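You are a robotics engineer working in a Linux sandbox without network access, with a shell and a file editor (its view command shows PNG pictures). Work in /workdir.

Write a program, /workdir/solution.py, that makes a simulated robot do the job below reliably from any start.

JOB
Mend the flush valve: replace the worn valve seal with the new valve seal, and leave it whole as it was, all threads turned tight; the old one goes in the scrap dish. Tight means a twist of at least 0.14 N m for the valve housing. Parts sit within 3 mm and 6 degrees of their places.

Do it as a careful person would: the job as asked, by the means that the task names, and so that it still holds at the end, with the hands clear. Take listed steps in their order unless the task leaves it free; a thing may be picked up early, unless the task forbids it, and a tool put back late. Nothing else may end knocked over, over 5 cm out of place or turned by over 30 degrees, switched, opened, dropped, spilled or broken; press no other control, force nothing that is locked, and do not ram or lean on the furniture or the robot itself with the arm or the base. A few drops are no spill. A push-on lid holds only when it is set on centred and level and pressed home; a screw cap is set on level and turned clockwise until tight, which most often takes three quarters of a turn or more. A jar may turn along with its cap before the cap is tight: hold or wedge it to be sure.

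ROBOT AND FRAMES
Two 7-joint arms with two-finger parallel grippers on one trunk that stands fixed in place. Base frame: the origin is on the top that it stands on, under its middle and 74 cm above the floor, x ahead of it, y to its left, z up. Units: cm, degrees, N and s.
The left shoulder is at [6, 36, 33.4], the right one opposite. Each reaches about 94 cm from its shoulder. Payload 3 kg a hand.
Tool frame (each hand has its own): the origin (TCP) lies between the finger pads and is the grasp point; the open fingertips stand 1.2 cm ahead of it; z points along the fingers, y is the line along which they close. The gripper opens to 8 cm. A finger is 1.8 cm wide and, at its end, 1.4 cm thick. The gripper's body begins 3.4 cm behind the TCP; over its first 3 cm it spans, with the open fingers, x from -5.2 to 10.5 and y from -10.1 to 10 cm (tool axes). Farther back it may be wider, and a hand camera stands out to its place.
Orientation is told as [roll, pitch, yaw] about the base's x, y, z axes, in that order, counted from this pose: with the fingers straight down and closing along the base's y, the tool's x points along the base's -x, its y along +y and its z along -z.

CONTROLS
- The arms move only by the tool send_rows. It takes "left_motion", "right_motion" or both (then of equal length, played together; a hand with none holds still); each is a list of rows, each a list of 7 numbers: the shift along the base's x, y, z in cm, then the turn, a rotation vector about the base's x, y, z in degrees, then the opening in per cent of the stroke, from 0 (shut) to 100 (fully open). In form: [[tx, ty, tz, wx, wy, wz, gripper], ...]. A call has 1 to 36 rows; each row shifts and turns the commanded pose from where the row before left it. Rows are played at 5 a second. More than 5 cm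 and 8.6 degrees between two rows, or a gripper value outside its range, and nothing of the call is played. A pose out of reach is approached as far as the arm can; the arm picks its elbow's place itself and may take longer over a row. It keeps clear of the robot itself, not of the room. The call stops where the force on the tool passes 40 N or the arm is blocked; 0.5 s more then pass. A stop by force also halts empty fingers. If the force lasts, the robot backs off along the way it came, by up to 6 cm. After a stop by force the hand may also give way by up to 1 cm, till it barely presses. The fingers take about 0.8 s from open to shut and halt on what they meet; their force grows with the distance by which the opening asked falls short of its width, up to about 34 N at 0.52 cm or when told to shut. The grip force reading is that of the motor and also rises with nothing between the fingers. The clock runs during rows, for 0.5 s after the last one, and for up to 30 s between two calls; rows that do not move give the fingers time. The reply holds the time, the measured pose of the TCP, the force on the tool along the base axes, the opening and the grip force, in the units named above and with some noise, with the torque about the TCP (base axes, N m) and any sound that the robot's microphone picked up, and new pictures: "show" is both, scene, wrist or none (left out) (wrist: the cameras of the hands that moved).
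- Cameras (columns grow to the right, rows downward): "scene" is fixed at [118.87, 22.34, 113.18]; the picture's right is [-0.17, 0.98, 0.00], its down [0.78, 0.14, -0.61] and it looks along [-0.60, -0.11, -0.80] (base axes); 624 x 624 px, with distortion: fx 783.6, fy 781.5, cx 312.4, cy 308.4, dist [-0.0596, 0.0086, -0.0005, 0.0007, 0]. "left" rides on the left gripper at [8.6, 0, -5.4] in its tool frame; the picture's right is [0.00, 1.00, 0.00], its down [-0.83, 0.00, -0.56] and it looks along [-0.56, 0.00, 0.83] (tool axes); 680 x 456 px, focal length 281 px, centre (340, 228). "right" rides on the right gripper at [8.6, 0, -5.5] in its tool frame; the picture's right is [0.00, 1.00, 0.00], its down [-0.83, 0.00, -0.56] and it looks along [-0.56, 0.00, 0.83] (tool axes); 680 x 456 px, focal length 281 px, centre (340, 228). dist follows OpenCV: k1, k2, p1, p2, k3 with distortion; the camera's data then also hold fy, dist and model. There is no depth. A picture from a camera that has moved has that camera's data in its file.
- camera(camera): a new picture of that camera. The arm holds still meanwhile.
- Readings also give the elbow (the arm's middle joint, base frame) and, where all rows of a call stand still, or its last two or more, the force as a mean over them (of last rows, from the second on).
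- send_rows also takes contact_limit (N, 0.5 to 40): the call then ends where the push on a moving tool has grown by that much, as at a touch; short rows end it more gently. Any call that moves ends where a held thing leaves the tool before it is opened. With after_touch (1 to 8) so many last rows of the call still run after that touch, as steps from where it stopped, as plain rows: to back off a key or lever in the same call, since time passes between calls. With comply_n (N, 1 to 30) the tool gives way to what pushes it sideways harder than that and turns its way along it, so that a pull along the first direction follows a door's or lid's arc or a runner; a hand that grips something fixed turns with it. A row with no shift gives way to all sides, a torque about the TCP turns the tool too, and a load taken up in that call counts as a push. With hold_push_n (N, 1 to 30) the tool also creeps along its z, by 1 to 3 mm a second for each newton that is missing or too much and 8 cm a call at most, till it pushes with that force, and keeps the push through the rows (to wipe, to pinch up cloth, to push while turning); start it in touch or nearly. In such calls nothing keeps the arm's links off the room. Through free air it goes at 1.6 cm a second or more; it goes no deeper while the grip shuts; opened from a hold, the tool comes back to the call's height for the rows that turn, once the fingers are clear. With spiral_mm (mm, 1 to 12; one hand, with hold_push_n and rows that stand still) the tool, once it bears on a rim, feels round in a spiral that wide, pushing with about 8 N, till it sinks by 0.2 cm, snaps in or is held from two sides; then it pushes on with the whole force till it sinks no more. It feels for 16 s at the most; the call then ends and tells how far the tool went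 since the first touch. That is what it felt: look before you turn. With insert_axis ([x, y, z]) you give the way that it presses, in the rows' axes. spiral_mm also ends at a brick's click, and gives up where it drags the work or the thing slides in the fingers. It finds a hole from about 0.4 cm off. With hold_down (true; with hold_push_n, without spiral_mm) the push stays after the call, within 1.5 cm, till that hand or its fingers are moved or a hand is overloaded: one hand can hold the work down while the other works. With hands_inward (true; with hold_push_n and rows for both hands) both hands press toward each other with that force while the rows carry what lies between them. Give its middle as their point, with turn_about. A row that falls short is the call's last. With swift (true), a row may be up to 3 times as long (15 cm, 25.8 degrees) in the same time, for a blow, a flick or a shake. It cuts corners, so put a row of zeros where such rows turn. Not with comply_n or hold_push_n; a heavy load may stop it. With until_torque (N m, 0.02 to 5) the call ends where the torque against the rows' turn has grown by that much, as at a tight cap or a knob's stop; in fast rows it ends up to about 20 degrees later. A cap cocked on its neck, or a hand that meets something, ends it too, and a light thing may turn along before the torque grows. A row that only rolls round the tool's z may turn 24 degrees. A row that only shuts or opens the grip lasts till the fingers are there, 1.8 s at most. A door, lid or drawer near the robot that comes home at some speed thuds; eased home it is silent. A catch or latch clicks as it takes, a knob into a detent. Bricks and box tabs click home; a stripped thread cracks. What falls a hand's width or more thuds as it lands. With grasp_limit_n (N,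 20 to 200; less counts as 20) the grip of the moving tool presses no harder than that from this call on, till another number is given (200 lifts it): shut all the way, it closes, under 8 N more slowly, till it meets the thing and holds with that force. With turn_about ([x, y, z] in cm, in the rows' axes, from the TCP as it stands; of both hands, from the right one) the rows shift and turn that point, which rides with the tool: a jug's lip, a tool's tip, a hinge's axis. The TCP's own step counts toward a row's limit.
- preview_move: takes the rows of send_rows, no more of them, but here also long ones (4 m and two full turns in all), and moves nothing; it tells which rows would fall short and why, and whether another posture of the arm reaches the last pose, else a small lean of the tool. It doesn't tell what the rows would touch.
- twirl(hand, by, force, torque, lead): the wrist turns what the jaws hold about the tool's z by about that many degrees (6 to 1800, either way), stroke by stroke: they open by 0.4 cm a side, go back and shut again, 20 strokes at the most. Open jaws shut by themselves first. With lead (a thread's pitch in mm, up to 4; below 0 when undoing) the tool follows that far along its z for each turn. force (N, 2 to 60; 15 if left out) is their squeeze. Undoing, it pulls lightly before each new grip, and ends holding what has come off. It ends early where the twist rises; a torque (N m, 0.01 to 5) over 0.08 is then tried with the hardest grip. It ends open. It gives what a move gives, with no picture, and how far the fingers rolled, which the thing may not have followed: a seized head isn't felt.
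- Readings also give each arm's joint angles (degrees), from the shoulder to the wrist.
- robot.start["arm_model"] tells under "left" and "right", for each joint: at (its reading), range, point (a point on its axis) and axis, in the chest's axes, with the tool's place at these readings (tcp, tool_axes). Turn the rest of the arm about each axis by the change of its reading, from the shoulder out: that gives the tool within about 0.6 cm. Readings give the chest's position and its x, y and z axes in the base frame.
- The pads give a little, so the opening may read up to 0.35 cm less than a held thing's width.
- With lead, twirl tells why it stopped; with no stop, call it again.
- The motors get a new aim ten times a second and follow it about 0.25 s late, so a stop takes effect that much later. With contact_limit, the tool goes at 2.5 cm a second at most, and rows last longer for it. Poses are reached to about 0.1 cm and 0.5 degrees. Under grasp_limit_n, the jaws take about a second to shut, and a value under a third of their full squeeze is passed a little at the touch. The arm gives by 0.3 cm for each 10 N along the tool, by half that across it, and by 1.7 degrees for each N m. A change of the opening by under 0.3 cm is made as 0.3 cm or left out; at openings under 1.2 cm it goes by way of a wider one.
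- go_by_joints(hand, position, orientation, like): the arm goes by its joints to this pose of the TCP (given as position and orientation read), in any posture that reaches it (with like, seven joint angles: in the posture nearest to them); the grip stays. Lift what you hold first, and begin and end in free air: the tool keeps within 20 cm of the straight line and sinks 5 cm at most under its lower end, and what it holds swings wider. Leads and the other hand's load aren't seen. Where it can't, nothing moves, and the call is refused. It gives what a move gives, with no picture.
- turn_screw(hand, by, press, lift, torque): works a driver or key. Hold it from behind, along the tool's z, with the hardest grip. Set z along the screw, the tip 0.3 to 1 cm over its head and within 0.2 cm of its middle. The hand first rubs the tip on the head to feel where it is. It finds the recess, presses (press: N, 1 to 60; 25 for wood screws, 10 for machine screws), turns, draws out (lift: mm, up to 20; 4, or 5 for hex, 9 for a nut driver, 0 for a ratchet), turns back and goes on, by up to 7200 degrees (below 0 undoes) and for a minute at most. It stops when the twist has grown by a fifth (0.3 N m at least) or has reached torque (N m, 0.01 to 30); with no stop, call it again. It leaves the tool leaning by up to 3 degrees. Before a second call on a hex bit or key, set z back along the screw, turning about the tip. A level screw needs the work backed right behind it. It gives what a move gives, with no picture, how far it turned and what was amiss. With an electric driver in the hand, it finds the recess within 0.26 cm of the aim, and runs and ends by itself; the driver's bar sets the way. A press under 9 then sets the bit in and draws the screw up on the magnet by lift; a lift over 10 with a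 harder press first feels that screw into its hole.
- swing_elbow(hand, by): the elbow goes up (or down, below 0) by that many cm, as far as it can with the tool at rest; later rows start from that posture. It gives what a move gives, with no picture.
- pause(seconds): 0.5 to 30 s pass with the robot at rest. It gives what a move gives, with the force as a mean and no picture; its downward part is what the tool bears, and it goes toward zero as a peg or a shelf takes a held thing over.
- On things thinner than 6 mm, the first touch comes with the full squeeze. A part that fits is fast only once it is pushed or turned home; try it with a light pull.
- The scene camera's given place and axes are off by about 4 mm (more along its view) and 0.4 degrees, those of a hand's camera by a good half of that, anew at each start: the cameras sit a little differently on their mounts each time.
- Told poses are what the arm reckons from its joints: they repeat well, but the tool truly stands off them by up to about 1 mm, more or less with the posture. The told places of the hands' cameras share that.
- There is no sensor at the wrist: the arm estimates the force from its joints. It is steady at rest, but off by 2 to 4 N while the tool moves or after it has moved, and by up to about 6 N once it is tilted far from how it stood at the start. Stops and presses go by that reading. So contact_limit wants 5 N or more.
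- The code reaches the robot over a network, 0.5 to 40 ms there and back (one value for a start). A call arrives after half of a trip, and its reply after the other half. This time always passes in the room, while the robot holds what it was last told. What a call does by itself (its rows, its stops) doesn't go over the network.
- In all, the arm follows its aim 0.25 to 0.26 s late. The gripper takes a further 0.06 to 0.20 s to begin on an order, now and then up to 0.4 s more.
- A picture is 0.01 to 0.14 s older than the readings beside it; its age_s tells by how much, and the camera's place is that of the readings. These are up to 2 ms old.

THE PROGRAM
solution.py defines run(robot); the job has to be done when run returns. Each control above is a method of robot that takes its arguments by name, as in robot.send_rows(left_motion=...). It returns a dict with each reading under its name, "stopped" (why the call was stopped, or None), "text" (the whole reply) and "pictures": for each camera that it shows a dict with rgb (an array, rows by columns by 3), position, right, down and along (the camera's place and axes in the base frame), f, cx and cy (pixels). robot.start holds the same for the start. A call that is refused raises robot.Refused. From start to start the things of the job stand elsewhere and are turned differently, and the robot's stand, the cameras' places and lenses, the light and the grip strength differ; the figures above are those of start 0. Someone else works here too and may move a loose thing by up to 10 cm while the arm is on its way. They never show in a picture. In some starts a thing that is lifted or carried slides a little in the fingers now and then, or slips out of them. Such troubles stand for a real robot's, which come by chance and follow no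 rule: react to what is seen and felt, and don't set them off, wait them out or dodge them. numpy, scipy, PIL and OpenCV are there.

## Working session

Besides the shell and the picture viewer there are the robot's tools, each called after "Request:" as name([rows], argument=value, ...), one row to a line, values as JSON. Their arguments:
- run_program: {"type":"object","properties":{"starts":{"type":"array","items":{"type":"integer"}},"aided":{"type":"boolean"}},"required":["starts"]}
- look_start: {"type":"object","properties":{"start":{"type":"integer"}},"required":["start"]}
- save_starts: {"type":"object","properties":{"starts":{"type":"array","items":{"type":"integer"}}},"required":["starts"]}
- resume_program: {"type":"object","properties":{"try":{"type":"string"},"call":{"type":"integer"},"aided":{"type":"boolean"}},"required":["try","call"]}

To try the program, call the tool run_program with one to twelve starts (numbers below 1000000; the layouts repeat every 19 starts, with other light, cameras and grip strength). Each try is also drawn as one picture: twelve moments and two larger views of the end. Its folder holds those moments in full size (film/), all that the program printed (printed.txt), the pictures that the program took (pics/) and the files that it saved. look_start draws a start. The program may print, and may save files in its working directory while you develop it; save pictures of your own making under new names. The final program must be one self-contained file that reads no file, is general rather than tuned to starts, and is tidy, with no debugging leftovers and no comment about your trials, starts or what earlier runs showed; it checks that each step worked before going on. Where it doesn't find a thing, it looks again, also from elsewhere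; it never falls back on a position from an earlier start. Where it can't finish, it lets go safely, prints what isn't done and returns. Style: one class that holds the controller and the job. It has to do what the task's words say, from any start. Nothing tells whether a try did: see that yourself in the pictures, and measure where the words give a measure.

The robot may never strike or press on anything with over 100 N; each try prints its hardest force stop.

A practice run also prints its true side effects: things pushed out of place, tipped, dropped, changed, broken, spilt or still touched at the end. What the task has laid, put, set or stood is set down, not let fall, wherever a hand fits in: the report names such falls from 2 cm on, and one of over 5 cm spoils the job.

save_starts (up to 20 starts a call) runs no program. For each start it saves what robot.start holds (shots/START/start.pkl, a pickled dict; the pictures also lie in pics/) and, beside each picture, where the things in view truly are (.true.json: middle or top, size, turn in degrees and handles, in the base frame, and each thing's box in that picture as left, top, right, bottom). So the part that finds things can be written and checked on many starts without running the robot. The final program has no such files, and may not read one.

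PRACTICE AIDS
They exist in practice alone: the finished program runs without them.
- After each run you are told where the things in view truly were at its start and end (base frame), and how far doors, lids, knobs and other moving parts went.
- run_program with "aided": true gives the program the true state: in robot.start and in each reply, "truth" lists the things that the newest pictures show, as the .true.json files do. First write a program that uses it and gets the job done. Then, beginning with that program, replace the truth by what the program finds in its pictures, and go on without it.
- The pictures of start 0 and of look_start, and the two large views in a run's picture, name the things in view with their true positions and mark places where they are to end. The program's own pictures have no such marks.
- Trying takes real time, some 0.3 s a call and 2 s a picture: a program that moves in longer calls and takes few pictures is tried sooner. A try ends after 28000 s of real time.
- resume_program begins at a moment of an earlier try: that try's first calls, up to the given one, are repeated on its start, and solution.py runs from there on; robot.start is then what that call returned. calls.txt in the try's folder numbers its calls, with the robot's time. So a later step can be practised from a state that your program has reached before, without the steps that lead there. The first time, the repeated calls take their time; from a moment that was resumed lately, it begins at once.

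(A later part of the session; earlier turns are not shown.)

```bash
cd /workdir && wc -l src/* && cat tmp/build.sh && cat src/a_head.py src/a_view.py src/a_xmodels.py src/b_init.py
```

```text
  188 src/a_head.py
  157 src/a_view.py
   81 src/a_xmodels.py
   43 src/b_init.py
  176 src/c_kin.py
  206 src/d_motion.py
  184 src/e_see.py
  100 src/f_plan.py
  189 src/g_hand.py
  458 src/h_job.py
   54 src/i_run.py
    4 src/z_run.py
 1840 total
#!/bin/bash
cd /workdir; cat src/[a-y]_*.py ${@:-src/z_run.py} > solution.py; python -m py_compile solution.py && wc -l solution.py
"""Mend the flush valve: strip it, change its seal and build it up again.

Lengths are in cm, angles in degrees, forces in N; poses are 4 x 4 matrices in the base frame.
"""
import itertools

import cv2
import numpy as np
from scipy import ndimage
from scipy.spatial.transform import Rotation

HANDS = ("left", "right")
OTHER = {"left": "right", "right": "left"}
SIDEWAYS = np.array([0.0, 1.0, 0.0])
UP = np.array([0.0, 0.0, 1.0])
FINGERS_DOWN = np.diag([-1.0, 1.0, -1.0])
AZIMUTHS = np.arange(0.0, 360.0, 15.0)
FINGERTIPS = 1.25  # how far they stand ahead of the grasp point
STIFFNESS = 21.0  # N for each cm that the arm and the pads give along the tool
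HOLD_STIFFNESS = 33.0  # the same for a level hand that holds the valve down
UNEASE = np.array([0.003, 0.008, 0.006, 0.004, 0.005, 0.003, 0.004])  # a degree off mid-range
REST = (25.0, 66.0, 46.0)  # where the left hand waits; the right one waits opposite
LOOKOUTS = [(24.0, 8.0, 46.0), (55.0, 5.0, 44.0), (52.0, 42.0, 44.0)]

# Balls that cover the right wrist and hand (the left is their mirror image):
# x, y, z in the tool frame, and radius.
HAND_BALLS = np.array(
    [(0, 0, -b, 4.9) for b in (13.5, 19, 25)]
    + [(0, y, -b, 2.4) for y in (-8, -4, 0, 4, 8) for b in (5.4, 8.5)]
    + [(0, y, -b, 1.4) for y in (-4.8, 4.8) for b in (0, 2.5)]
    + [(0, -7, -13, 2.8), (-4, 0, -6, 2.2), (9.3, 0, -6.3, 2.0), (5.5, 0, -8, 1.2)])
# Upright cylinders that cover the trunk and the arms' columns: x, y, radius, top.
TRUNK_POSTS = [(1, 0, 7.5, 16), (-3, 0, 3.0, 120),
               (6, 36, 7, 36), (1, 36, 11, 8), (6, -36, 7, 36), (1, -36, 11, 8)]
KEEP_OUT = [(6, 36, 9.8, 13), (6, -36, 9.8, 13)]  # the berth that the arms give their columns
# The same for the things of the job: radius, top.
THING_POSTS = {"valve": [(6.6, 1.1), (2.9, 14.3)], "dish": [(7.2, 2.2)], "tray": [(7.2, 1.1)],
               "seal": [(2.2, 1.8)], "worn seal": [(2.2, 1.8)], "button": [(2.1, 1.9)],
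               "housing": [(2.9, 10.2)], "plunger": [(2.2, 6.4)]}

# The map of the table top: corner, cell size and number of cells along x, y and z.
MAP_CORNER = np.array([-30.0, -90.0, 0.0])
MAP_CELL = 1.5
MAP_SHAPE = (88, 121, 32)
TALLEST = 28.0  # taken as the height of whatever cannot be seen over


def first(items):
    return next(iter(items), None)


def cross_matrix(axis):
    return np.cross(np.eye(3), axis)


def spin(axis, degrees):
    """Rotation matrices about one unit axis."""
    k = cross_matrix(axis)
    angle = np.radians(np.asarray(degrees, float))[..., None, None]
    return np.eye(3) + np.sin(angle) * k + (1 - np.cos(angle)) * (k @ k)


def apply(matrix, vector):
    return (matrix @ np.asarray(vector)[..., None])[..., 0]


def transposed(matrix):
    return np.swapaxes(matrix, -1, -2)


def wrapped(degrees, period=360):
    return (degrees + period / 2) % period - period / 2


def heading(azimuth):
    return apply(spin(UP, azimuth), np.array([1.0, 0.0, 0.0]))


def at_height(place, z):
    return np.array([place[0], place[1], z], float)


def make_pose(position, rotation):
    position, rotation = np.asarray(position, float), np.asarray(rotation, float)
    pose = np.zeros(np.broadcast_shapes(position.shape[:-1], rotation.shape[:-2]) + (4, 4))
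    pose[..., :3, :3], pose[..., :3, 3], pose[..., 3, 3] = rotation, position, 1
    return pose


def hand_pose(position, azimuth, lean=0.0):
    """The hand leans from upright till it points along the azimuth; its camera is on that side."""
    return make_pose(position, spin(UP, azimuth + 180) @ spin(SIDEWAYS, lean) @ FINGERS_DOWN)


def stance(pose):
    """The azimuth and the lean of a hand."""
    azimuth = np.degrees(np.arctan2(pose[1, 1], pose[0, 1])) + 90
    return azimuth, np.degrees(np.arctan2(pose[:3, 2] @ heading(azimuth), -pose[2, 2]))


def roll_pitch_yaw(pose):
    """The orientation of a hand as the robot tells it."""
    turn = pose[:3, :3] @ FINGERS_DOWN
    yaw = np.degrees(np.arctan2(turn[1, 0], turn[0, 0]))
    rest = spin(UP, -yaw) @ turn
    return [*np.degrees(np.arctan2(-rest[[1, 2], [2, 0]], rest[[1, 0], [1, 0]])).tolist(), float(yaw)]


def on_side(hand, point):
    return np.multiply(point, (1, 1 if hand == "left" else -1, 1))


def shifted(pose, shift):
    return make_pose(pose[..., :3, 3] + shift, pose[..., :3, :3])


def lifted_to(pose, z):
    return shifted(pose, UP * (z - pose[2, 3]))


def turn_between(first, second):
    return Rotation.from_matrix(second[:3, :3] @ first[:3, :3].T).as_rotvec(degrees=True)


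def mismatch(first, second):
    """How far poses are apart, a turn of 4 degrees counting as about 1 cm."""
    return np.linalg.norm((first - second)[..., :3, :], axis=-2) @ (10, 10, 0, 1)


def line(first, second, step=4.0, turn_step=8.0):
    """Evenly spaced poses from just after the first up to the second."""
    shift, turn = second[:3, 3] - first[:3, 3], turn_between(first, second)
    count = int(np.ceil(max(np.linalg.norm(shift) / step, np.linalg.norm(turn) / turn_step, 1)))
    part = np.arange(1, count + 1)[:, None] / count
    turns = Rotation.from_rotvec(part * turn, degrees=True).as_matrix()
    return make_pose(first[:3, 3] + part * shift, turns @ first[:3, :3])


def polyline(*poses):
    return np.concatenate([poses[0][None]] + [line(a, b) for a, b in zip(poses, poses[1:])])


def sweep(pivot, first, second, long_way):
    """Poses that swing round an upright pivot, the hand turning the short or the long way."""
    ends = []
    for pose in (first, second):
        x, y, _ = pose[:3, 3] - pivot
        ends.append(np.array([np.hypot(x, y), np.degrees(np.arctan2(y, x)), pose[2, 3], *stance(pose)]))
    change = ends[1] - ends[0]
    twist = wrapped(change[3] - change[1])
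    change[3] = change[1] + twist - 360 * np.sign(twist) * long_way
    around = np.radians(change[1]) * max(ends[0][0], ends[1][0])
    count = int(max(np.linalg.norm([change[0], around, change[2]]) / 4, np.hypot(*change[3:]) / 7.5)) + 1
    radius, bearing, z, azimuth, lean = (ends[0] + np.linspace(0, 1, count + 1)[:, None] * change).T
    points = at_height(pivot, 0) + radius[:, None] * heading(bearing) + z[:, None] * UP
    return hand_pose(points, azimuth, lean)


def padded(paths):
    """Paths in one array, the shorter ones resting at their ends."""
    longest = max(len(path) for path in paths)
    return np.array([path[np.minimum(np.arange(longest), len(path) - 1)] for path in paths])


def ball_gaps(first, second):
    """The gap between each ball of one set and each of another; a ball is x, y, z and radius."""
    a, b = first[..., :3], second[..., :3]
    squares = (a ** 2).sum(-1)[..., :, None] + (b ** 2).sum(-1)[..., None, :] - 2 * a @ transposed(b)
    return np.sqrt(np.maximum(squares, 0)) - first[..., :, None, 3] - second[..., None, :, 3]


def angle_about(axis, first, second):
    """The turn about the axis that takes the first vector towards the second."""
    flat = (first * second).sum(-1) - (first @ axis) * (second @ axis)
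    return np.degrees(np.arctan2(np.cross(first, second) @ axis, flat))


def two_turns(outer, inner, source, goal, branch):
    """Turns about two crossing axes that take source to goal, and whether there are any."""
    cosine, normal = outer @ inner, np.cross(outer, inner)
    a = (cosine * (source @ inner) - goal @ outer) / (cosine ** 2 - 1)
    b = (cosine * (goal @ outer) - source @ inner) / (cosine ** 2 - 1)
    rest = ((goal * goal).sum(-1) - a ** 2 - b ** 2 - 2 * a * b * cosine) / (normal @ normal)
    middle = a[:, None] * outer + b[:, None] * inner
    middle += branch * np.sqrt(np.maximum(rest, 0))[:, None] * normal
    return angle_about(outer, middle, goal), angle_about(inner, source, middle), rest >= 0




def project(view, points):
    """Pixel columns and rows of points; those behind the camera fall far outside."""
    local = (points - view["camera"][:3, 3]) @ view["camera"][:3, :3]
    depth = local[..., 2:]
    pixels = view["f"] * local[..., :2] / np.maximum(depth, 0.5) + view["centre"]
    return np.where(depth > 0.5, pixels, -1e4)


def lookup(image, pixels, outside=0.0):
    flat = pixels.reshape(-1, 2).T[::-1]
    return ndimage.map_coordinates(image, flat, order=1, cval=outside).reshape(pixels.shape[:-1])


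def tints(rgb):
    """Log red/green, green/blue and brightness, counted from those of the table's wood."""
    logs = np.log(cv2.GaussianBlur(rgb.astype(np.float32), (0, 0), 0.7) + 6)
    tint = logs @ np.array([[1, 0, 0.5], [-1, 1, 0.3], [0, -1, 0.2]], np.float32)
    sample = tint[::2, ::2].reshape(-1, 3)
    counts, reds, yellows = np.histogram2d(sample[:, 0], sample[:, 1], 40, [(0, 0.4), (0.1, 0.5)])
    counts = ndimage.gaussian_filter(counts, 1.5) * np.exp(15 * yellows[:-1])
    red, yellow = np.unravel_index(counts.argmax(), counts.shape)
    wood = np.abs(sample[:, :2] - (reds[red], yellows[yellow])).max(1) < 0.05
    return tint - np.median(sample[wood] if wood.any() else sample, axis=0)


def likeness(view, colour):
    """How like the colour each pixel is, from 0 to 1; "plain" is all but thin dark lines."""
    if colour not in view and colour == "plain":
        lines = cv2.morphologyEx(view["tint"][..., 2], cv2.MORPH_BLACKHAT, np.ones((9, 9), np.uint8))
        view[colour] = 1 - np.minimum(lines / 0.35, 1)
    elif colour not in view:
        middle, spread = np.array(COLOURS[colour], np.float32)
        view[colour] = 1 / (1 + (((np.maximum(view["tint"], -1.3) - middle) / spread) ** 2).sum(2) ** 2)
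    return view[colour]


def placed(pose, points):
    return points @ pose[:3, :3].T + pose[:3, 3]


def body(*rings, stretch=(0.0, 0.0)):
    """The corners of a round body from its rings (radius, height), stretched to a rounded box."""
    around = heading(np.arange(5.0, 360.0, 10.0))
    return np.concatenate([radius * around + np.sign(around) * (*stretch, 0) + z * UP for radius, z in rings])


def box(xs, ys, zs):
    return np.array(list(itertools.product(xs, ys, zs)))


def finger_solids(width):
    """The pads and the fingers behind them, in the tool frame."""
    pad = box((-0.95, 0.95), (0, 0.86), (-0.45, 0.95))
    link = np.vstack([box((-0.95, 0.95), (0.86, 1.3), (-0.45, 0.95)), box((-1.1, 1.1), (1.5, 2.5), (-3.4, -2))])
    return [(corners + SIDEWAYS * width / 2) * (1, side, 1) for corners in (pad, link) for side in (1, -1)]


def cover(mask, view, points):
    pixels = project(view, points)
    if pixels.min() > -1e4:
        cv2.fillConvexPoly(mask, cv2.convexHull(np.round(pixels).astype(np.int32)), 1)


def outlines(view, solids, pose):
    """For each coloured solid: the points of its outline that are in sight, and their ways out.

    Solids come top first, so that each may hide those that follow.
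    """
    hidden = view["hidden"].copy()
    for colour, corners in solids:
        pixels = project(view, placed(pose, corners))
        if colour and pixels.min() > -1e4:
            order = cv2.convexHull(pixels.astype(np.float32), returnPoints=False)[:, 0]
            order = np.append(order, order[0])
            sides = np.diff(pixels[order], axis=0)
            lengths = np.linalg.norm(sides, axis=1) + 1e-9
            along = np.append(0, np.cumsum(lengths))
            side, part = np.divmod(np.interp((np.arange(OUTLINE_POINTS) + 0.5) / OUTLINE_POINTS,
                                             along / along[-1], np.arange(len(along))), 1)
            side, part = side.astype(int), part[:, None]
            points = (1 - part) * corners[order[side]] + part * corners[order[side + 1]]
            normals = sides[side, ::-1] * (1, -1) / lengths[side, None]
            spots = project(view, placed(pose, points))[:, None] + normals[:, None] * [[-3], [0], [3]]
            seen = lookup(hidden, spots, 1).max(1) == 0
            yield colour, points[seen], normals[seen]
        cover(hidden, view, placed(pose, corners))


def small_motion(change):
    """A shift and a turn; a unit of turn moves what is 5 cm from the axis by 1 cm."""
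    return make_pose(change[..., :3], Rotation.from_rotvec(change[..., 3:] / 5).as_matrix())


def fit(views, solids, pose, freedoms, reach=1.5):
    """Draw a model onto its outline in the pictures, moving it only in the ways given."""
    nudges = small_motion(0.01 * np.asarray(freedoms, float))
    steps = np.linspace(-2, 2, 21)
    middles = (steps[1:] + steps[:-1]) / 2
    for span in np.append(np.geomspace(reach, 0.1, 7), [0.1] * 3):
        system, pull = np.eye(len(nudges)) * 0.3, np.zeros(len(nudges))
        for view in views:
            scale = view["f"] / np.linalg.norm(pose[:3, 3] - view["camera"][:3, 3])
            radius = max(span * scale, 1.6)
            for colour, points, normals in outlines(view, solids, pose):
                pixels = project(view, placed(pose, points))
                across = pixels[:, None] + radius * steps[:, None] * normals[:, None]
                drops = np.maximum(-np.diff(lookup(likeness(view, colour), across, np.nan)), 0)
                drops = np.nan_to_num(drops) * np.exp(-middles ** 2 / 2)
                weights = drops.sum(1)
                offsets = radius * (drops @ middles) / (weights + 1e-6)
                rates = np.array([((project(view, placed(pose @ nudge, points)) - pixels) * normals).sum(1)
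                                  for nudge in nudges]) / 0.01
                system += (rates * weights ** 2 / radius ** 2) @ rates.T
                pull += (rates * weights ** 2 / radius ** 2) @ offsets
        pose = pose @ small_motion(np.linalg.solve(system, pull) @ freedoms)
    return pose


def match(view, solids, pose):
    """How clearly the outline of each colour shows where the model has it, from 0 to 1."""
    contrasts = {colour: [] for colour, _ in solids if colour}
    for colour, points, normals in outlines(view, solids, pose):
        pixels, image = project(view, placed(pose, points)), likeness(view, colour)
        contrasts[colour].extend(lookup(image, pixels - 3 * normals) - lookup(image, pixels + 3 * normals))
    return {colour: np.sum(values) / max(len(values), OUTLINE_POINTS / 3) for colour, values in contrasts.items()}


def clearness(views, solids, pose):
    return np.mean([list(match(view, solids, pose).values()) for view in views])


def search(views, solids, guess, radius):
    """The pose in which an upright model best shows within a radius of a guess, and how well."""
    offsets = np.arange(-radius, radius + 0.1, 0.8)
    grid = guess[:3, 3] + box(offsets, offsets, (0,))
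    shares = np.zeros((len(views), len(grid)))
    coloured = [(colour, corners) for colour, corners in solids if colour]
    for (share, view), (colour, corners) in itertools.product(zip(shares, views), coloured):
        inner = corners.mean(0) + (corners[::7] - corners.mean(0)) * (0.5, 0.5, 0.7)
        image = likeness(view, colour) * (view["hidden"] == 0)
        share += lookup(image, project(view, grid[:, None] + inner)).mean(1) / len(coloured)
    scores = ndimage.gaussian_filter(np.sort(shares, 0)[-2:].mean(0).reshape(len(offsets), -1), 1.2)
    peaks = np.flatnonzero((scores == ndimage.maximum_filter(scores, 5)) & (scores > 0.5 * scores.max()))
    angular = any(np.ptp(np.hypot(*corners[:36, :2].T)) > 0.1 for _, corners in solids)
    freedoms = ON_TABLE[:2 + angular]
    middle = at_height(coloured[0][1].mean(0), 0)
    turns = spin(UP, np.arange(8 if np.linalg.norm(middle) > 0.5 else 1 + 3 * angular) * 45)
    seeds = [(views[-2:], guess)]
    for peak in peaks[np.argsort(-scores.ravel()[peaks])][:5]:
        best = [views[i] for i in np.argsort(-shares[:, peak])[:2]]
        seeds += [(best, make_pose(grid[peak] + middle - turn @ middle, turn)) for turn in turns]
    fits = [(best, fit(best, solids, pose, freedoms)) for best, pose in seeds]
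    best, pose = max(fits, key=lambda found: clearness(found[0], solids, found[1]))
    pose = fit(best, solids, pose, freedoms, 0.7)
    return pose, clearness(best, solids, pose)


# Colours as tints: their middle and how far they spread.
COLOURS = {"wood": ((0.0, 0.0, -0.2), (0.07, 0.09, 1.5)),
           "blue": ((-0.55, -0.66, -0.8), (0.33, 0.3, 1.5)),
           "red": ((0.95, -0.16, -0.5), (0.52, 0.35, 1.5)),
           "yellow": ((0.05, 0.85, -0.1), (0.3, 0.5, 1.5)),
           "brown": ((0.2, 0.1, -1.0), (0.22, 0.28, 0.6)),
           "pale": ((-0.18, -0.33, 0.0), (0.16, 0.18, 0.9)),
           "slate": ((-0.22, -0.37, -0.9), (0.17, 0.2, 0.8)),
           "black": ((-0.19, -0.33, -1.3), (0.22, 0.28, 0.9))}
OUTLINE_POINTS = 90
# The things as convex solids, top first, each with its foot at the origin.
SOLIDS = {"button": [("pale", body((2.08, 0), (2.08, 1.7), (1.9, 1.9)))],
          "housing": [("blue", body((2.8, -0.1), (2.8, 9.5), (2.1, 10.2)))],
          "plunger": [(None, body((0.9, 3), (0.9, 6.4))), ("yellow", body((2.17, 0.55), (2.17, 2.95))),
                      (None, body((2.05, 0), (2.05, 0.5)))],
          "seal": [("red", body((2.22, 0), (2.22, 0.45), (1.92, 1.4)))],
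          "worn seal": [("brown", body((2.22, 0), (2.22, 0.45), (1.92, 1.4)))],
          "base": [(None, body((0.4, 3.4), (0.4, 13.8))), (None, body((3.1, 1.1), (3.1, 2.2), (2.5, 3.4))),
                   ("slate", body((1.66, 0.3), (1.66, 1.05), stretch=(4.1, 2.5)))],
          "dish": [("black", body((1.5, 0), (1.5, 2.2), stretch=(3.85, 3.85)))]}
# Heights of the parts' feet in the whole valve, top part first, and of the tip of its rod.
SEATS = {"button": 12.4, "housing": 2.2, "plunger": 4.8, "worn seal": 3.4, "seal": 3.4, "base": 0.0}
ROD_TIP = 13.8
TRAY_FLOOR = 0.4
THREAD = 720.0  # degrees from where the housing catches to where it is tight
STROKE = 96.0
# How things are held: height of the grip over the foot, their width, and their own height.
GRIPS = {"button": (1.45, 4.1, 1.9), "housing": (9.2, 5.55, 10.2), "plunger": (6.1, 1.75, 6.4),
         "seal": (1.38, 4.0, 1.4), "worn seal": (1.5, 4.0, 1.4),
         "valve": (11.6, 5.55, 14.3), "base": (12.6, 0.75, 13.8), "lying button": (2.3, 4.1, 4.2),
         "lying housing": (3.1, 5.55, 5.6), "lying plunger": (2.4, 1.75, 4.4)}
# The tilts at which a part that has fallen can be told from its outline.
TILTS = {"button": (0, 90), "housing": (0, 90, 180), "plunger": (0, 90), "seal": (0, 180)}
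# Parts on their side: the height of their axis, how far from their foot they are gripped,
# and how far the hand leans to stand them up.
LYING = {"button": (2.08, 0.95, 48), "housing": (2.8, 7.0, 90), "plunger": (2.15, 5.4, 80)}
LEANS = (0, 15, 30, 45, 60)  # those at which the whole valve may be gripped
ON_TABLE = np.eye(6)[[0, 1, 5]]
IN_HAND = np.eye(6)[:3]


def grip_pose(name, foot, azimuth, lean=0.0):
    """Where the hand grips a thing that stands at this place."""
    short = 0.3 * np.sin(np.radians(lean))
    return hand_pose(foot + UP * GRIPS[name][0] - short * heading(azimuth), azimuth, lean)


def tipped(part, tilt):
    """The pose of a part that lies on its side (90) or on its head (180), seen from its place."""
    foot = (-LYING[part][1], 0, LYING[part][0]) if tilt == 90 else UP * GRIPS[part][2]
    return make_pose(foot, spin(SIDEWAYS, tilt))


def markings(view, pose):
    """The light and dark on top of a standing button, ring by ring and degree by degree."""
    rings = UP * GRIPS["button"][2] + np.arange(0.6, 1.4, 0.1)[:, None, None] * heading(np.arange(360))
    light = lookup(view["tint"][..., 2], project(view, placed(pose, rings)))
    return ndimage.gaussian_filter1d(light, 3, mode="wrap") - ndimage.uniform_filter1d(light, 90, mode="wrap")


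def holder_poses(place, azimuth, height):
    """A level hand that holds the valve at this height: above and behind it, behind it, and on it."""
    behind = at_height(place, height) - 12 * heading(azimuth)
    points = at_height(behind, 22), behind, at_height(place, height) - 0.4 * heading(azimuth)
    return hand_pose(np.array(points), azimuth, 90)


def down_to(pose, height):
    """The path straight down to a pose from this far above it."""
    return polyline(shifted(pose, UP * height), pose)


def yaw_of(pose):
    return np.degrees(np.arctan2(pose[1, 0], pose[0, 0]))


def turned(pose, degrees):
    """The pose turned about the upright through its own origin."""
    return make_pose(pose[:3, 3], spin(UP, degrees) @ pose[:3, :3])


class ValveJob:
    """The controller of the two arms, and the job that they do."""

    def __init__(self, robot):
        self.robot = robot
        self.reading = dict(robot.start)
        self.arms = {hand: self.read_arm(hand) for hand in HANDS}
        self.aim = {hand: self.pose(hand) for hand in HANDS}
        self.opening = dict.fromkeys(HANDS, 100.0)
        self.idle_force = dict.fromkeys(HANDS, 0.0)
        self.mounts = dict.fromkeys(HANDS, np.eye(4))  # how each camera sits off its told place
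        self.loads = dict.fromkeys(HANDS)  # what each hand carries, and how
        self.resting = dict.fromkeys(HANDS)  # the balls of each arm where it waits
        self.lost = []  # hands and what has slipped from them
        self.shunned = []  # hands and poses that they have failed to get to
        self.dice = np.random.default_rng(0)
        self.heard = ""
        self.free_space = np.zeros(MAP_SHAPE) + np.arange(MAP_SHAPE[2]) * MAP_CELL - TALLEST
        self.inland = None  # how far each cell of the table top is from its edge
        self.things = {}  # poses of what stands loose on the table
        self.tilts = {}  # how far those are tipped that have fallen over
        self.markings = None  # those of the button as it sat on the valve
        self.stack = {name: z for name, z in SEATS.items() if name != "seal"}  # what is on the valve
        self.home = None  # where the valve is to be left
        self.screwed = THREAD  # how far the housing is turned on

    # ------------------------------------------------------------------ readings

    def pose(self, hand):
        turn = Rotation.from_euler("xyz", self.reading[hand + "_orientation"], degrees=True)
        return make_pose(self.reading[hand + "_position"], turn.as_matrix() @ FINGERS_DOWN)

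    def joints(self, hand):
        return np.array(self.reading[hand + "_joint angles"])

    def width(self, hand):
        return self.reading[hand + "_gripper_width"]

    def standing(self, hand):
        return self.balls(hand, self.joints(hand))
```

```bash
cd /workdir && cat src/c_kin.py src/d_motion.py
```

```text
    # ------------------------------------------------------------------ the arms' geometry

    def read_arm(self, hand):
        """The arm's joints and the balls that cover it, as they stand at the start."""
        model = self.robot.start["arm_model"][hand]
        chest = np.array(self.robot.start["chest position"])
        points, axes = np.array(model["point"]) + chest, np.array(model["axis"])
        axes /= np.linalg.norm(axes, axis=1)[:, None]
        tool = make_pose(model["tcp"] + chest, np.transpose(model["tool_axes"]))
        twists = np.zeros((7, 4, 4))
        for twist, axis, point in zip(twists, axes, points):
            twist[:3, :3], twist[:3, 3] = cross_matrix(axis), -np.cross(axis, point)
        shoulder, elbow, wrist = points[0], points[3], points[4]
        upper = axes[2] * np.sign(axes[2] @ (elbow - shoulder))
        fore = axes[4] * np.sign(axes[4] @ (wrist - elbow))
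        mirror = 1 if hand == "right" else -1
        inwards = mirror * axes[5]
        balls = [(0, shoulder + 7 * axes[1], 6.0), (0, shoulder - 7 * axes[1], 6.0),
                 (2, shoulder + 13 * upper, 7.0), (2, shoulder + 24 * upper, 6.5),
                 (3, elbow + 5.3 * axes[3], 6.0), (3, elbow - 5.3 * axes[3], 6.0),
                 (3, wrist - 32 * fore, 6.3), (3, wrist - 24 * fore, 6.0),
                 (4, wrist - 16 * fore + 4 * inwards, 5.5), (4, wrist - 8 * fore + 8 * inwards, 4.5),
                 (4, wrist + 7 * inwards, 5.8), (5, wrist, 5.5)]
        arm_count = len(balls)
        balls += [(6, (tool @ [x, mirror * y, z, 1])[:3], radius) for x, y, z, radius in HAND_BALLS]
        limits = np.array(model["range"])
        limits[3, 0] = max(limits[3, 0], 30)  # a stretched arm neither steers nor feels well
        return dict(at=np.array(model["at"]), limits=limits, points=points, axes=axes, tool=tool,
                    twists=twists, squares=twists @ twists, arm_count=arm_count,
                    links=np.array([ball[0] for ball in balls]),
                    centres=np.array([[*ball[1], 1] for ball in balls]),
                    radii=np.array([ball[2] for ball in balls]))

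    def link_motions(self, hand, joints):
        """How each link has moved from where it stood at the start."""
        arm = self.arms[hand]
        angle = np.radians(joints - arm["at"])[..., None, None]
        links = np.eye(4) + np.sin(angle) * arm["twists"] + (1 - np.cos(angle)) * arm["squares"]
        for j in range(1, 7):
            links[..., j, :, :] = links[..., j - 1, :, :] @ links[..., j, :, :]
        return links

    def tool_at(self, hand, joints):
        return self.link_motions(hand, joints)[..., 6, :, :] @ self.arms[hand]["tool"]

    def balls(self, hand, joints):
        """Centre and radius of the balls that cover the arm at these joint angles."""
        arm = self.arms[hand]
        balls = apply(self.link_motions(hand, joints)[..., arm["links"], :, :], arm["centres"])
        balls[..., 3] = arm["radii"]
        return balls

    def postures(self, hand, poses):
        """The postures that reach each pose, sampled over the last joint: pose numbers, angles."""
        arm = self.arms[hand]
        axes, limits, at = arm["axes"], arm["limits"], arm["at"]
        shoulder, elbow, wrist, flange = arm["points"][[0, 3, 4, 6]]
        samples = np.arange(limits[6, 0] + 8, limits[6, 1] - 7, 8.0) - at[6]
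        number, q7 = np.repeat(np.arange(len(poses)), len(samples)), np.tile(samples, len(poses))
        back = spin(axes[6], -q7)
        motion = poses[number] @ np.linalg.inv(arm["tool"])
        motion = motion @ make_pose(flange - back @ flange, back)
        goal = apply(transposed(motion[:, :3, :3]), shoulder - motion[:, :3, 3]) - wrist
        fore, upper = wrist - elbow, shoulder - elbow
        cosine = (fore @ fore + upper @ upper - (goal ** 2).sum(1))
        cosine /= 2 * np.linalg.norm(fore) * np.linalg.norm(upper)
        q4 = angle_about(axes[3], fore, upper) - np.degrees(np.arccos(np.clip(cosine, -1, 1)))
        bend = spin(axes[3], q4)
        bent = transposed(bend) @ upper - fore
        numbers, solutions, middle = [], [], limits.mean(1)
        for wrist_branch in (1, -1):
            q5, q6, wrist_ok = two_turns(axes[4], axes[5], goal, bent, wrist_branch)
            rest = motion[:, :3, :3] @ transposed(bend @ spin(axes[4], q5) @ spin(axes[5], q6))
            for branch in (1, -1):
                q1, q2, shoulder_ok = two_turns(axes[0], axes[1], axes[2], rest @ axes[2], branch)
                roll = transposed(spin(axes[0], q1) @ spin(axes[1], q2)) @ rest
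                q3 = angle_about(axes[2], axes[3], roll @ axes[3])
                joints = wrapped(np.stack([q1, q2, q3, q4, q5, q6, q7], 1) + at - middle) + middle
                ok = wrist_ok & shoulder_ok & (abs(cosine) < 1)
                ok &= ((joints > limits[:, 0]) & (joints < limits[:, 1])).all(1)
                numbers.append(number[ok])
                solutions.append(joints[ok])
        return np.concatenate(numbers), np.concatenate(solutions)

    def follow(self, hand, joints, paths):
        """The joint angles along paths, moving the joints as little as may be, and the miss."""
        arm = self.arms[hand]
        trace, misses = [], []
        for k in range(paths.shape[1]):
            for _ in range(3):
                links = self.link_motions(hand, joints)
                tool = links[:, 6] @ arm["tool"]
                axes = apply(links[..., :3, :3], arm["axes"])
                points = apply(links[..., :3, :3], arm["points"]) + links[..., :3, 3]
                rates = np.concatenate([np.cross(axes, tool[:, None, :3, 3] - points), 30 * axes], 2)
                turn = np.cross(tool[:, :3, :3], paths[:, k, :3, :3], axis=1).sum(2) / 2
                error = np.concatenate([paths[:, k, :3, 3] - tool[:, :3, 3], 30 * turn], 1)
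                damped = transposed(rates) @ rates + np.eye(6)
                change = np.degrees(rates @ np.linalg.solve(damped, error[..., None]))[..., 0]
                joints = joints + np.clip(change, -12, 12)
            trace.append(joints)
            misses.append(np.linalg.norm(error, axis=1))
        return np.stack(trace, 1), np.stack(misses, 1)

    # ------------------------------------------------------------------ planning

    def room(self, points, skip=(), more_posts=()):
        """How far points are from all that stands on the table, bar the things named."""
        cells = ((points - MAP_CORNER) / MAP_CELL).reshape(-1, 3).T
        room = ndimage.map_coordinates(self.free_space, cells, order=1, mode="nearest").reshape(points.shape[:-1])
        posts = TRUNK_POSTS + [(*pose[:2, 3], *post) for name, pose in self.things.items()
                               if name not in skip for post in THING_POSTS[name]]
        for x, y, radius, top in (*posts, *more_posts):
            aside = np.hypot(points[..., 0] - x, points[..., 1] - y) - radius
            room = np.minimum(room, np.hypot(np.maximum(aside, 0), np.maximum(points[..., 2] - top, 0)))
        return room

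    def margin(self, hand, joints, other, skip=(), close_work=False):
        """What a posture has to spare, in cm, to the room, the other arm's balls and its limits.

        In close work the two hands are placed to fit each other, so only their arms are kept apart.
        """
        arm = self.arms[hand]
        count = arm["arm_count"]
        balls = self.balls(hand, joints)
        centres, radii = balls[..., :3], arm["radii"]
        gaps = self.room(centres, skip, KEEP_OUT) - radii - 1.0
        gaps[..., :count] = np.minimum(gaps[..., :count] - 1.5, centres[..., :count, 2] - radii[:count] - 1)
        gaps[..., :3] = np.inf  # these sit on the arm's own column
        gaps[..., 9:] = np.minimum(gaps[..., 9:], ball_gaps(balls[..., 9:, :], balls[..., :4, :]).min(-1) - 1.5)
        if other is not None:
            apart = ball_gaps(balls, other.reshape(-1, 4)) - 2.0
            if close_work:
                apart[..., count:, np.arange(apart.shape[-1]) % len(radii) >= count] = np.inf
            gaps = np.minimum(gaps, apart.min(-1))
        spare = gaps.min(-1)
        if self.loads[hand]:
            load = self.loads[hand]
            foot = (self.tool_at(hand, joints) @ load["grip"])[..., :3, 3]
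            spare = np.minimum(spare, self.room(foot + UP, skip) - THING_POSTS[load["name"]][0][0] - 0.3)
        slack = np.minimum(joints - arm["limits"][:, 0], arm["limits"][:, 1] - joints).min(-1)
        return np.minimum(spare, (slack - 4) / 4)

    def rate(self, hand, joints, paths, other, **conditions):
        """Follow paths from postures: the joint angles, and the margin at each pose."""
        trace, misses = self.follow(hand, joints, paths)
        margins = self.margin(hand, trace, other, **conditions)
        return trace, np.where(misses > 0.3, -9.0, margins)

    def options(self, hand, paths, other=None, **conditions):
        """The best way to follow each of these paths, best first, if it has any."""
        paths = padded(paths)
        numbers, joints = self.postures(hand, paths[:, 0])
        if len(numbers) == 0:
            return []
        unease = np.linalg.norm((joints - self.arms[hand]["limits"].mean(1)) * UNEASE, axis=1)
        margins = self.margin(hand, joints, other, **conditions)
        for pose in (pose for side, pose in self.shunned if side == hand):
            margins[mismatch(paths[numbers, 0], pose) < 2] = -1
        order = np.argsort(unease - np.minimum(margins, 3))
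        order = order[margins[order] >= 0]
        order = np.concatenate([order[numbers[order] == n][:8] for n in range(len(paths))])
        if len(order) == 0:
            return []
        numbers, joints, unease = numbers[order], joints[order], unease[order]
        trace, margins = self.rate(hand, joints, paths[numbers], other, **conditions)
        margins = margins.min(1)
        merits = np.minimum(margins, 3) - unease
        best = {}
        for i in np.argsort(-merits):
            if margins[i] >= 0:
                best.setdefault(numbers[i], dict(hand=hand, number=numbers[i], path=paths[numbers[i]],
                                                 trace=trace[i], margin=margins[i], merit=merits[i],
                                                 other=other, conditions=conditions))
        return list(best.values())


    # ------------------------------------------------------------------ moving

    def note(self, hand, reply):
        """Take in a reply; tells why the call was stopped, if it was."""
        self.reading.update(reply)
        self.heard += "".join(reply["text"].split("heard:")[1:])
        if reply["stopped"]:
            self.aim[hand] = self.pose(hand)
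        for side, load in self.loads.items():
            gone = side == hand and "left the tool" in (reply["stopped"] or "")
            if load and self.opening[side] == 0 and (gone or self.width(side) < load["width"] / 2):
                self.lose(side, load["name"])
        return reply["stopped"]

    def lose(self, hand, name):
        """Note that a thing is no longer at the hand, and break off the step."""
        self.things[name] = make_pose(at_height(self.pose(hand)[:3, 3], 0), np.eye(3))
        self.stack.pop(name, None)
        self.loads[hand] = None
        self.lost.append((hand, name))
        raise RuntimeError(f"the {hand} hand has lost the {name}")

    def rows(self, hand, poses):
        """The rows that lead a hand from its aim through poses, as an argument of a control."""
        rows = [[*(pose[:3, 3] - aim[:3, 3]), *turn_between(aim, pose), self.opening[hand]]
                for aim, pose in zip([self.aim[hand], *poses], poses)]
        return {hand + "_motion": np.round(rows, 4).tolist()}

    def send(self, hand, poses, **options):
        """Lead the hand through poses, one a row. Tells why it stopped, if it did."""
        for begin in range(0, len(poses), 36):
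            part = poses[begin:begin + 36]
            reply = self.robot.send_rows(**self.rows(hand, part), **options)
            self.aim[hand] = part[-1]
            if self.note(hand, reply):
                return reply["stopped"]
        return None

    def glide(self, hand, poses, **options):
        """Follow poses through free air."""
        stopped = self.send(hand, np.concatenate([poses, poses[-1:]]), **options)
        self.aim[hand] = self.pose(hand)
        self.idle_force[hand] = self.reading[hand + "_force"][2]
        if stopped:
            raise RuntimeError(f"the {hand} hand was stopped on its way: {stopped}")

    def move(self, hand, pose, step=4.0):
        self.glide(hand, line(self.aim[hand], pose, step))

    def creep(self, hand, pose):
        """Move where things are close, and give up at a touch."""
        self.glide(hand, line(self.aim[hand], pose, 0.45), contact_limit=8)

    def feel(self, hand, pose, limit, step=0.15):
        """Move slowly until the push grows by the limit; tells whether it did."""
        stopped = self.send(hand, line(self.aim[hand], pose, step), contact_limit=limit)
        if stopped and "force" not in stopped:
            raise RuntimeError(f"the {hand} hand was stopped at its work: {stopped}")
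        return bool(stopped)

    def nudge(self, hand, rise, step=0.25):
        """Shift the aim up or down while in touch, and let the hand come to rest."""
        goal = shifted(self.aim[hand], UP * rise)
        stopped = self.send(hand, np.concatenate([line(self.aim[hand], goal, step), [goal] * 2]))
        if stopped:
            raise RuntimeError(f"the {hand} hand was stopped at its work: {stopped}")

    def push(self, hand):
        return self.reading[hand + "_force"][2] - self.idle_force[hand]

    def bear(self, hand, force):
        """Press down with this force; with none, ease off whatever the hand pushes or pulls."""
        for _ in range(3):
            if abs(force - self.push(hand)) < 2.5:
                break
            self.nudge(hand, (self.push(hand) - force) / STIFFNESS)

    def jaws(self, hand, width):
        self.opening[hand] = min(100.0, width / 0.08)
        self.send(hand, self.aim[hand][None].repeat(2, 0))

    def gets_to(self, option):
        """Try to bring a hand to the start of a planned path, in a posture that can follow it."""
        hand, goal = option["hand"], option["path"][0]
        for attempt in range(3):
            route = self.route(option) if attempt != 1 else None
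            if route is not None:
                self.glide(hand, route)
            elif not self.change_posture(option):
                break
            if mismatch(self.pose(hand), goal) < 2 and self.fitness(option, self.joints(hand)[None])[0] > -1:
                if "fall short" not in self.robot.preview_move(**self.rows(hand, option["path"]))["text"]:
                    return True
                break
        self.shunned.append((hand, goal))
        return False

    def handiest(self, options):
        """The first option that needs no change of posture, or else the first of all."""
        return first(option for option in options[:16] if self.route(option) is not None) or first(options)

    def travel(self, options):
        """Take the handiest of these options that the hand gets to, and tell which it is."""
        for _ in range(min(len(options), 5)):
            option = self.handiest(options)
            if self.gets_to(option):
                return option
            options = [other for other in options if other is not option]
        raise RuntimeError("the hand does not get to its work")

    def fitness(self, option, joints):
        """What there is to spare when the option's path is begun from these postures."""
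        paths = np.repeat(option["path"][None], len(joints), 0)
        _, margins = self.rate(option["hand"], joints, paths, option["other"], **option["conditions"])
        return margins.min(1) - min(option["margin"] - 1.0, 0.0)

    def route(self, option):
        """The shortest safe rows to the start of a planned path, if there are any."""
        hand, start, goal = option["hand"], self.aim[option["hand"]], option["path"][0]
        routes = []
        for height, long_way in itertools.product((0, 26, 34, 42, 50), (False, True)):
            risen, above = (lifted_to(pose, max(pose[2, 3], height)) for pose in (start, goal))
            across = sweep(self.arms[hand]["points"][0], risen, above, long_way)
            routes.append(np.concatenate([line(start, across[0]), across[1:], line(across[-1], goal)]))
        other = self.standing(OTHER[hand])
        joints = np.tile(self.joints(hand), (len(routes), 1))
        trace, margins = self.rate(hand, joints, padded(routes), other)
        ends = np.minimum(self.margin(hand, joints[0], other), margins[:, -1])
        spare = margins.min(1) - np.clip(ends - 0.5, -3, 0)
        safe = np.minimum(spare, self.fitness(option, trace[:, -1]))
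        merits = np.minimum(safe, 2) - np.array([len(route) for route in routes]) / 20
        return routes[np.argmax(np.where(safe >= 0, merits, -np.inf))] if safe.max() >= 0 else None

    def clear_reach(self, hand, begins, ends, needed, lowest):
        """Which share of each straight way by the joints is safe, from its beginning on."""
        ways = np.linspace(begins, ends, 25, axis=1)[:, 1:]
        tools = self.tool_at(hand, ways)
        safe = self.margin(hand, ways, self.standing(OTHER[hand])) >= needed
        safe &= (tools[..., 2, 3] >= lowest) & (tools[..., 2, 2] < 0.3)
        if self.loads[hand]:
            safe &= (tools @ self.loads[hand]["grip"])[..., 2, 2] > self.loads[hand]["upright"]
        return np.logical_and.accumulate(safe, 1).mean(1)

    def swing(self, hand, ends, needed, lowest):
        """Postures that lead safely from one end to the other, by two random trees that meet."""
        trees = [[[end]] for end in ends]
        for turn in range(30):
            growing, facing = trees[turn % 2], trees[1 - turn % 2][-30:]
            goals = [way[-1] for way in facing] + list(self.dice.normal(ends.mean(0), 15 + 2 * turn, (30, 7)))
            tips = np.array([way[-1] for way in growing])
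            nearest = np.linalg.norm(tips[:, None] - goals, axis=2).argmin(0)
            shares = self.clear_reach(hand, tips[nearest], goals, needed, lowest)
            ways = [growing[i] + rest[::-1] for i, rest, share in zip(nearest, facing, shares) if share == 1]
            if ways:
                way = min(ways, key=lambda way: np.abs(np.diff(way, axis=0)).max(1).sum())
                return way[::-1] if turn % 2 else way
            growing += [growing[i] + [tips[i] + (share - 0.08) * (goal - tips[i])]
                        for i, goal, share in zip(nearest, goals, shares) if share > 0.15]
        return []

    def change_posture(self, option):
        """Rise, go by the joints to above the start of a path and come down; tells if it set out."""
        hand, goal = option["hand"], option["path"][0]
        rises = np.array([[lifted_to(pose, z) for z in np.linspace(pose[2, 3], 58, 12)]
                          for pose in (self.aim[hand], goal)])
        joints = np.array([self.joints(hand), option["trace"][0]])
        trace, margins = self.rate(hand, joints, rises, self.standing(OTHER[hand]))
        fine = np.minimum.accumulate(margins, 1) >= np.minimum(margins[:, :1] - 0.5, 0)
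        ends = (0, 1), np.where(fine, np.minimum(margins, 3) - abs(rises[..., 2, 3] - 46) / 15, -99).argmax(1)
        way = self.swing(hand, trace[ends], min(margins[ends].min() - 0.3, 1.5),
                         min(rises[ends][:, 2, 3].min() - 2, 22))
        if not way:
            return False
        self.move(hand, rises[ends][0])
        for begin, end in zip(way, way[1:]):
            for posture in np.linspace(begin, end, int(np.abs(end - begin)[:6].max() / 60) + 2)[1:]:
                pose = self.tool_at(hand, posture)
                try:
                    reply = self.robot.go_by_joints(hand=hand, position=pose[:3, 3].tolist(),
                                                    orientation=roll_pitch_yaw(pose), like=posture.tolist())
                except self.robot.Refused:
                    return True
                if self.note(hand, reply):
                    raise RuntimeError(f"the {hand} arm was stopped on its way: {reply['stopped']}")
                self.aim[hand] = self.pose(hand)
        self.move(hand, goal)
        return True

    def goes_to(self, hand, poses):
        """Try to go to whichever of these poses suits the arm best."""
        options = sorted(self.options(hand, poses[:, None], self.standing(OTHER[hand])), key=self.effort)
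        return any(map(self.gets_to, options[:4]))

    def effort(self, option):
        return np.abs(option["trace"][0] - self.joints(option["hand"])).max() / 60 - option["merit"]

    def rest(self, hand):
        """Take a hand to where it waits; the other one goes first if it stands in the way."""
        def retires(side):
            spot = on_side(side, REST)
            return np.linalg.norm(self.pose(side)[:3, 3] - spot) < 2 or self.goes_to(side, hand_pose(spot, AZIMUTHS))

        if not (retires(hand) or retires(OTHER[hand]) and retires(hand)):
            raise RuntimeError(f"the {hand} hand does not get out of the way")
        self.resting[hand] = self.standing(hand)
```

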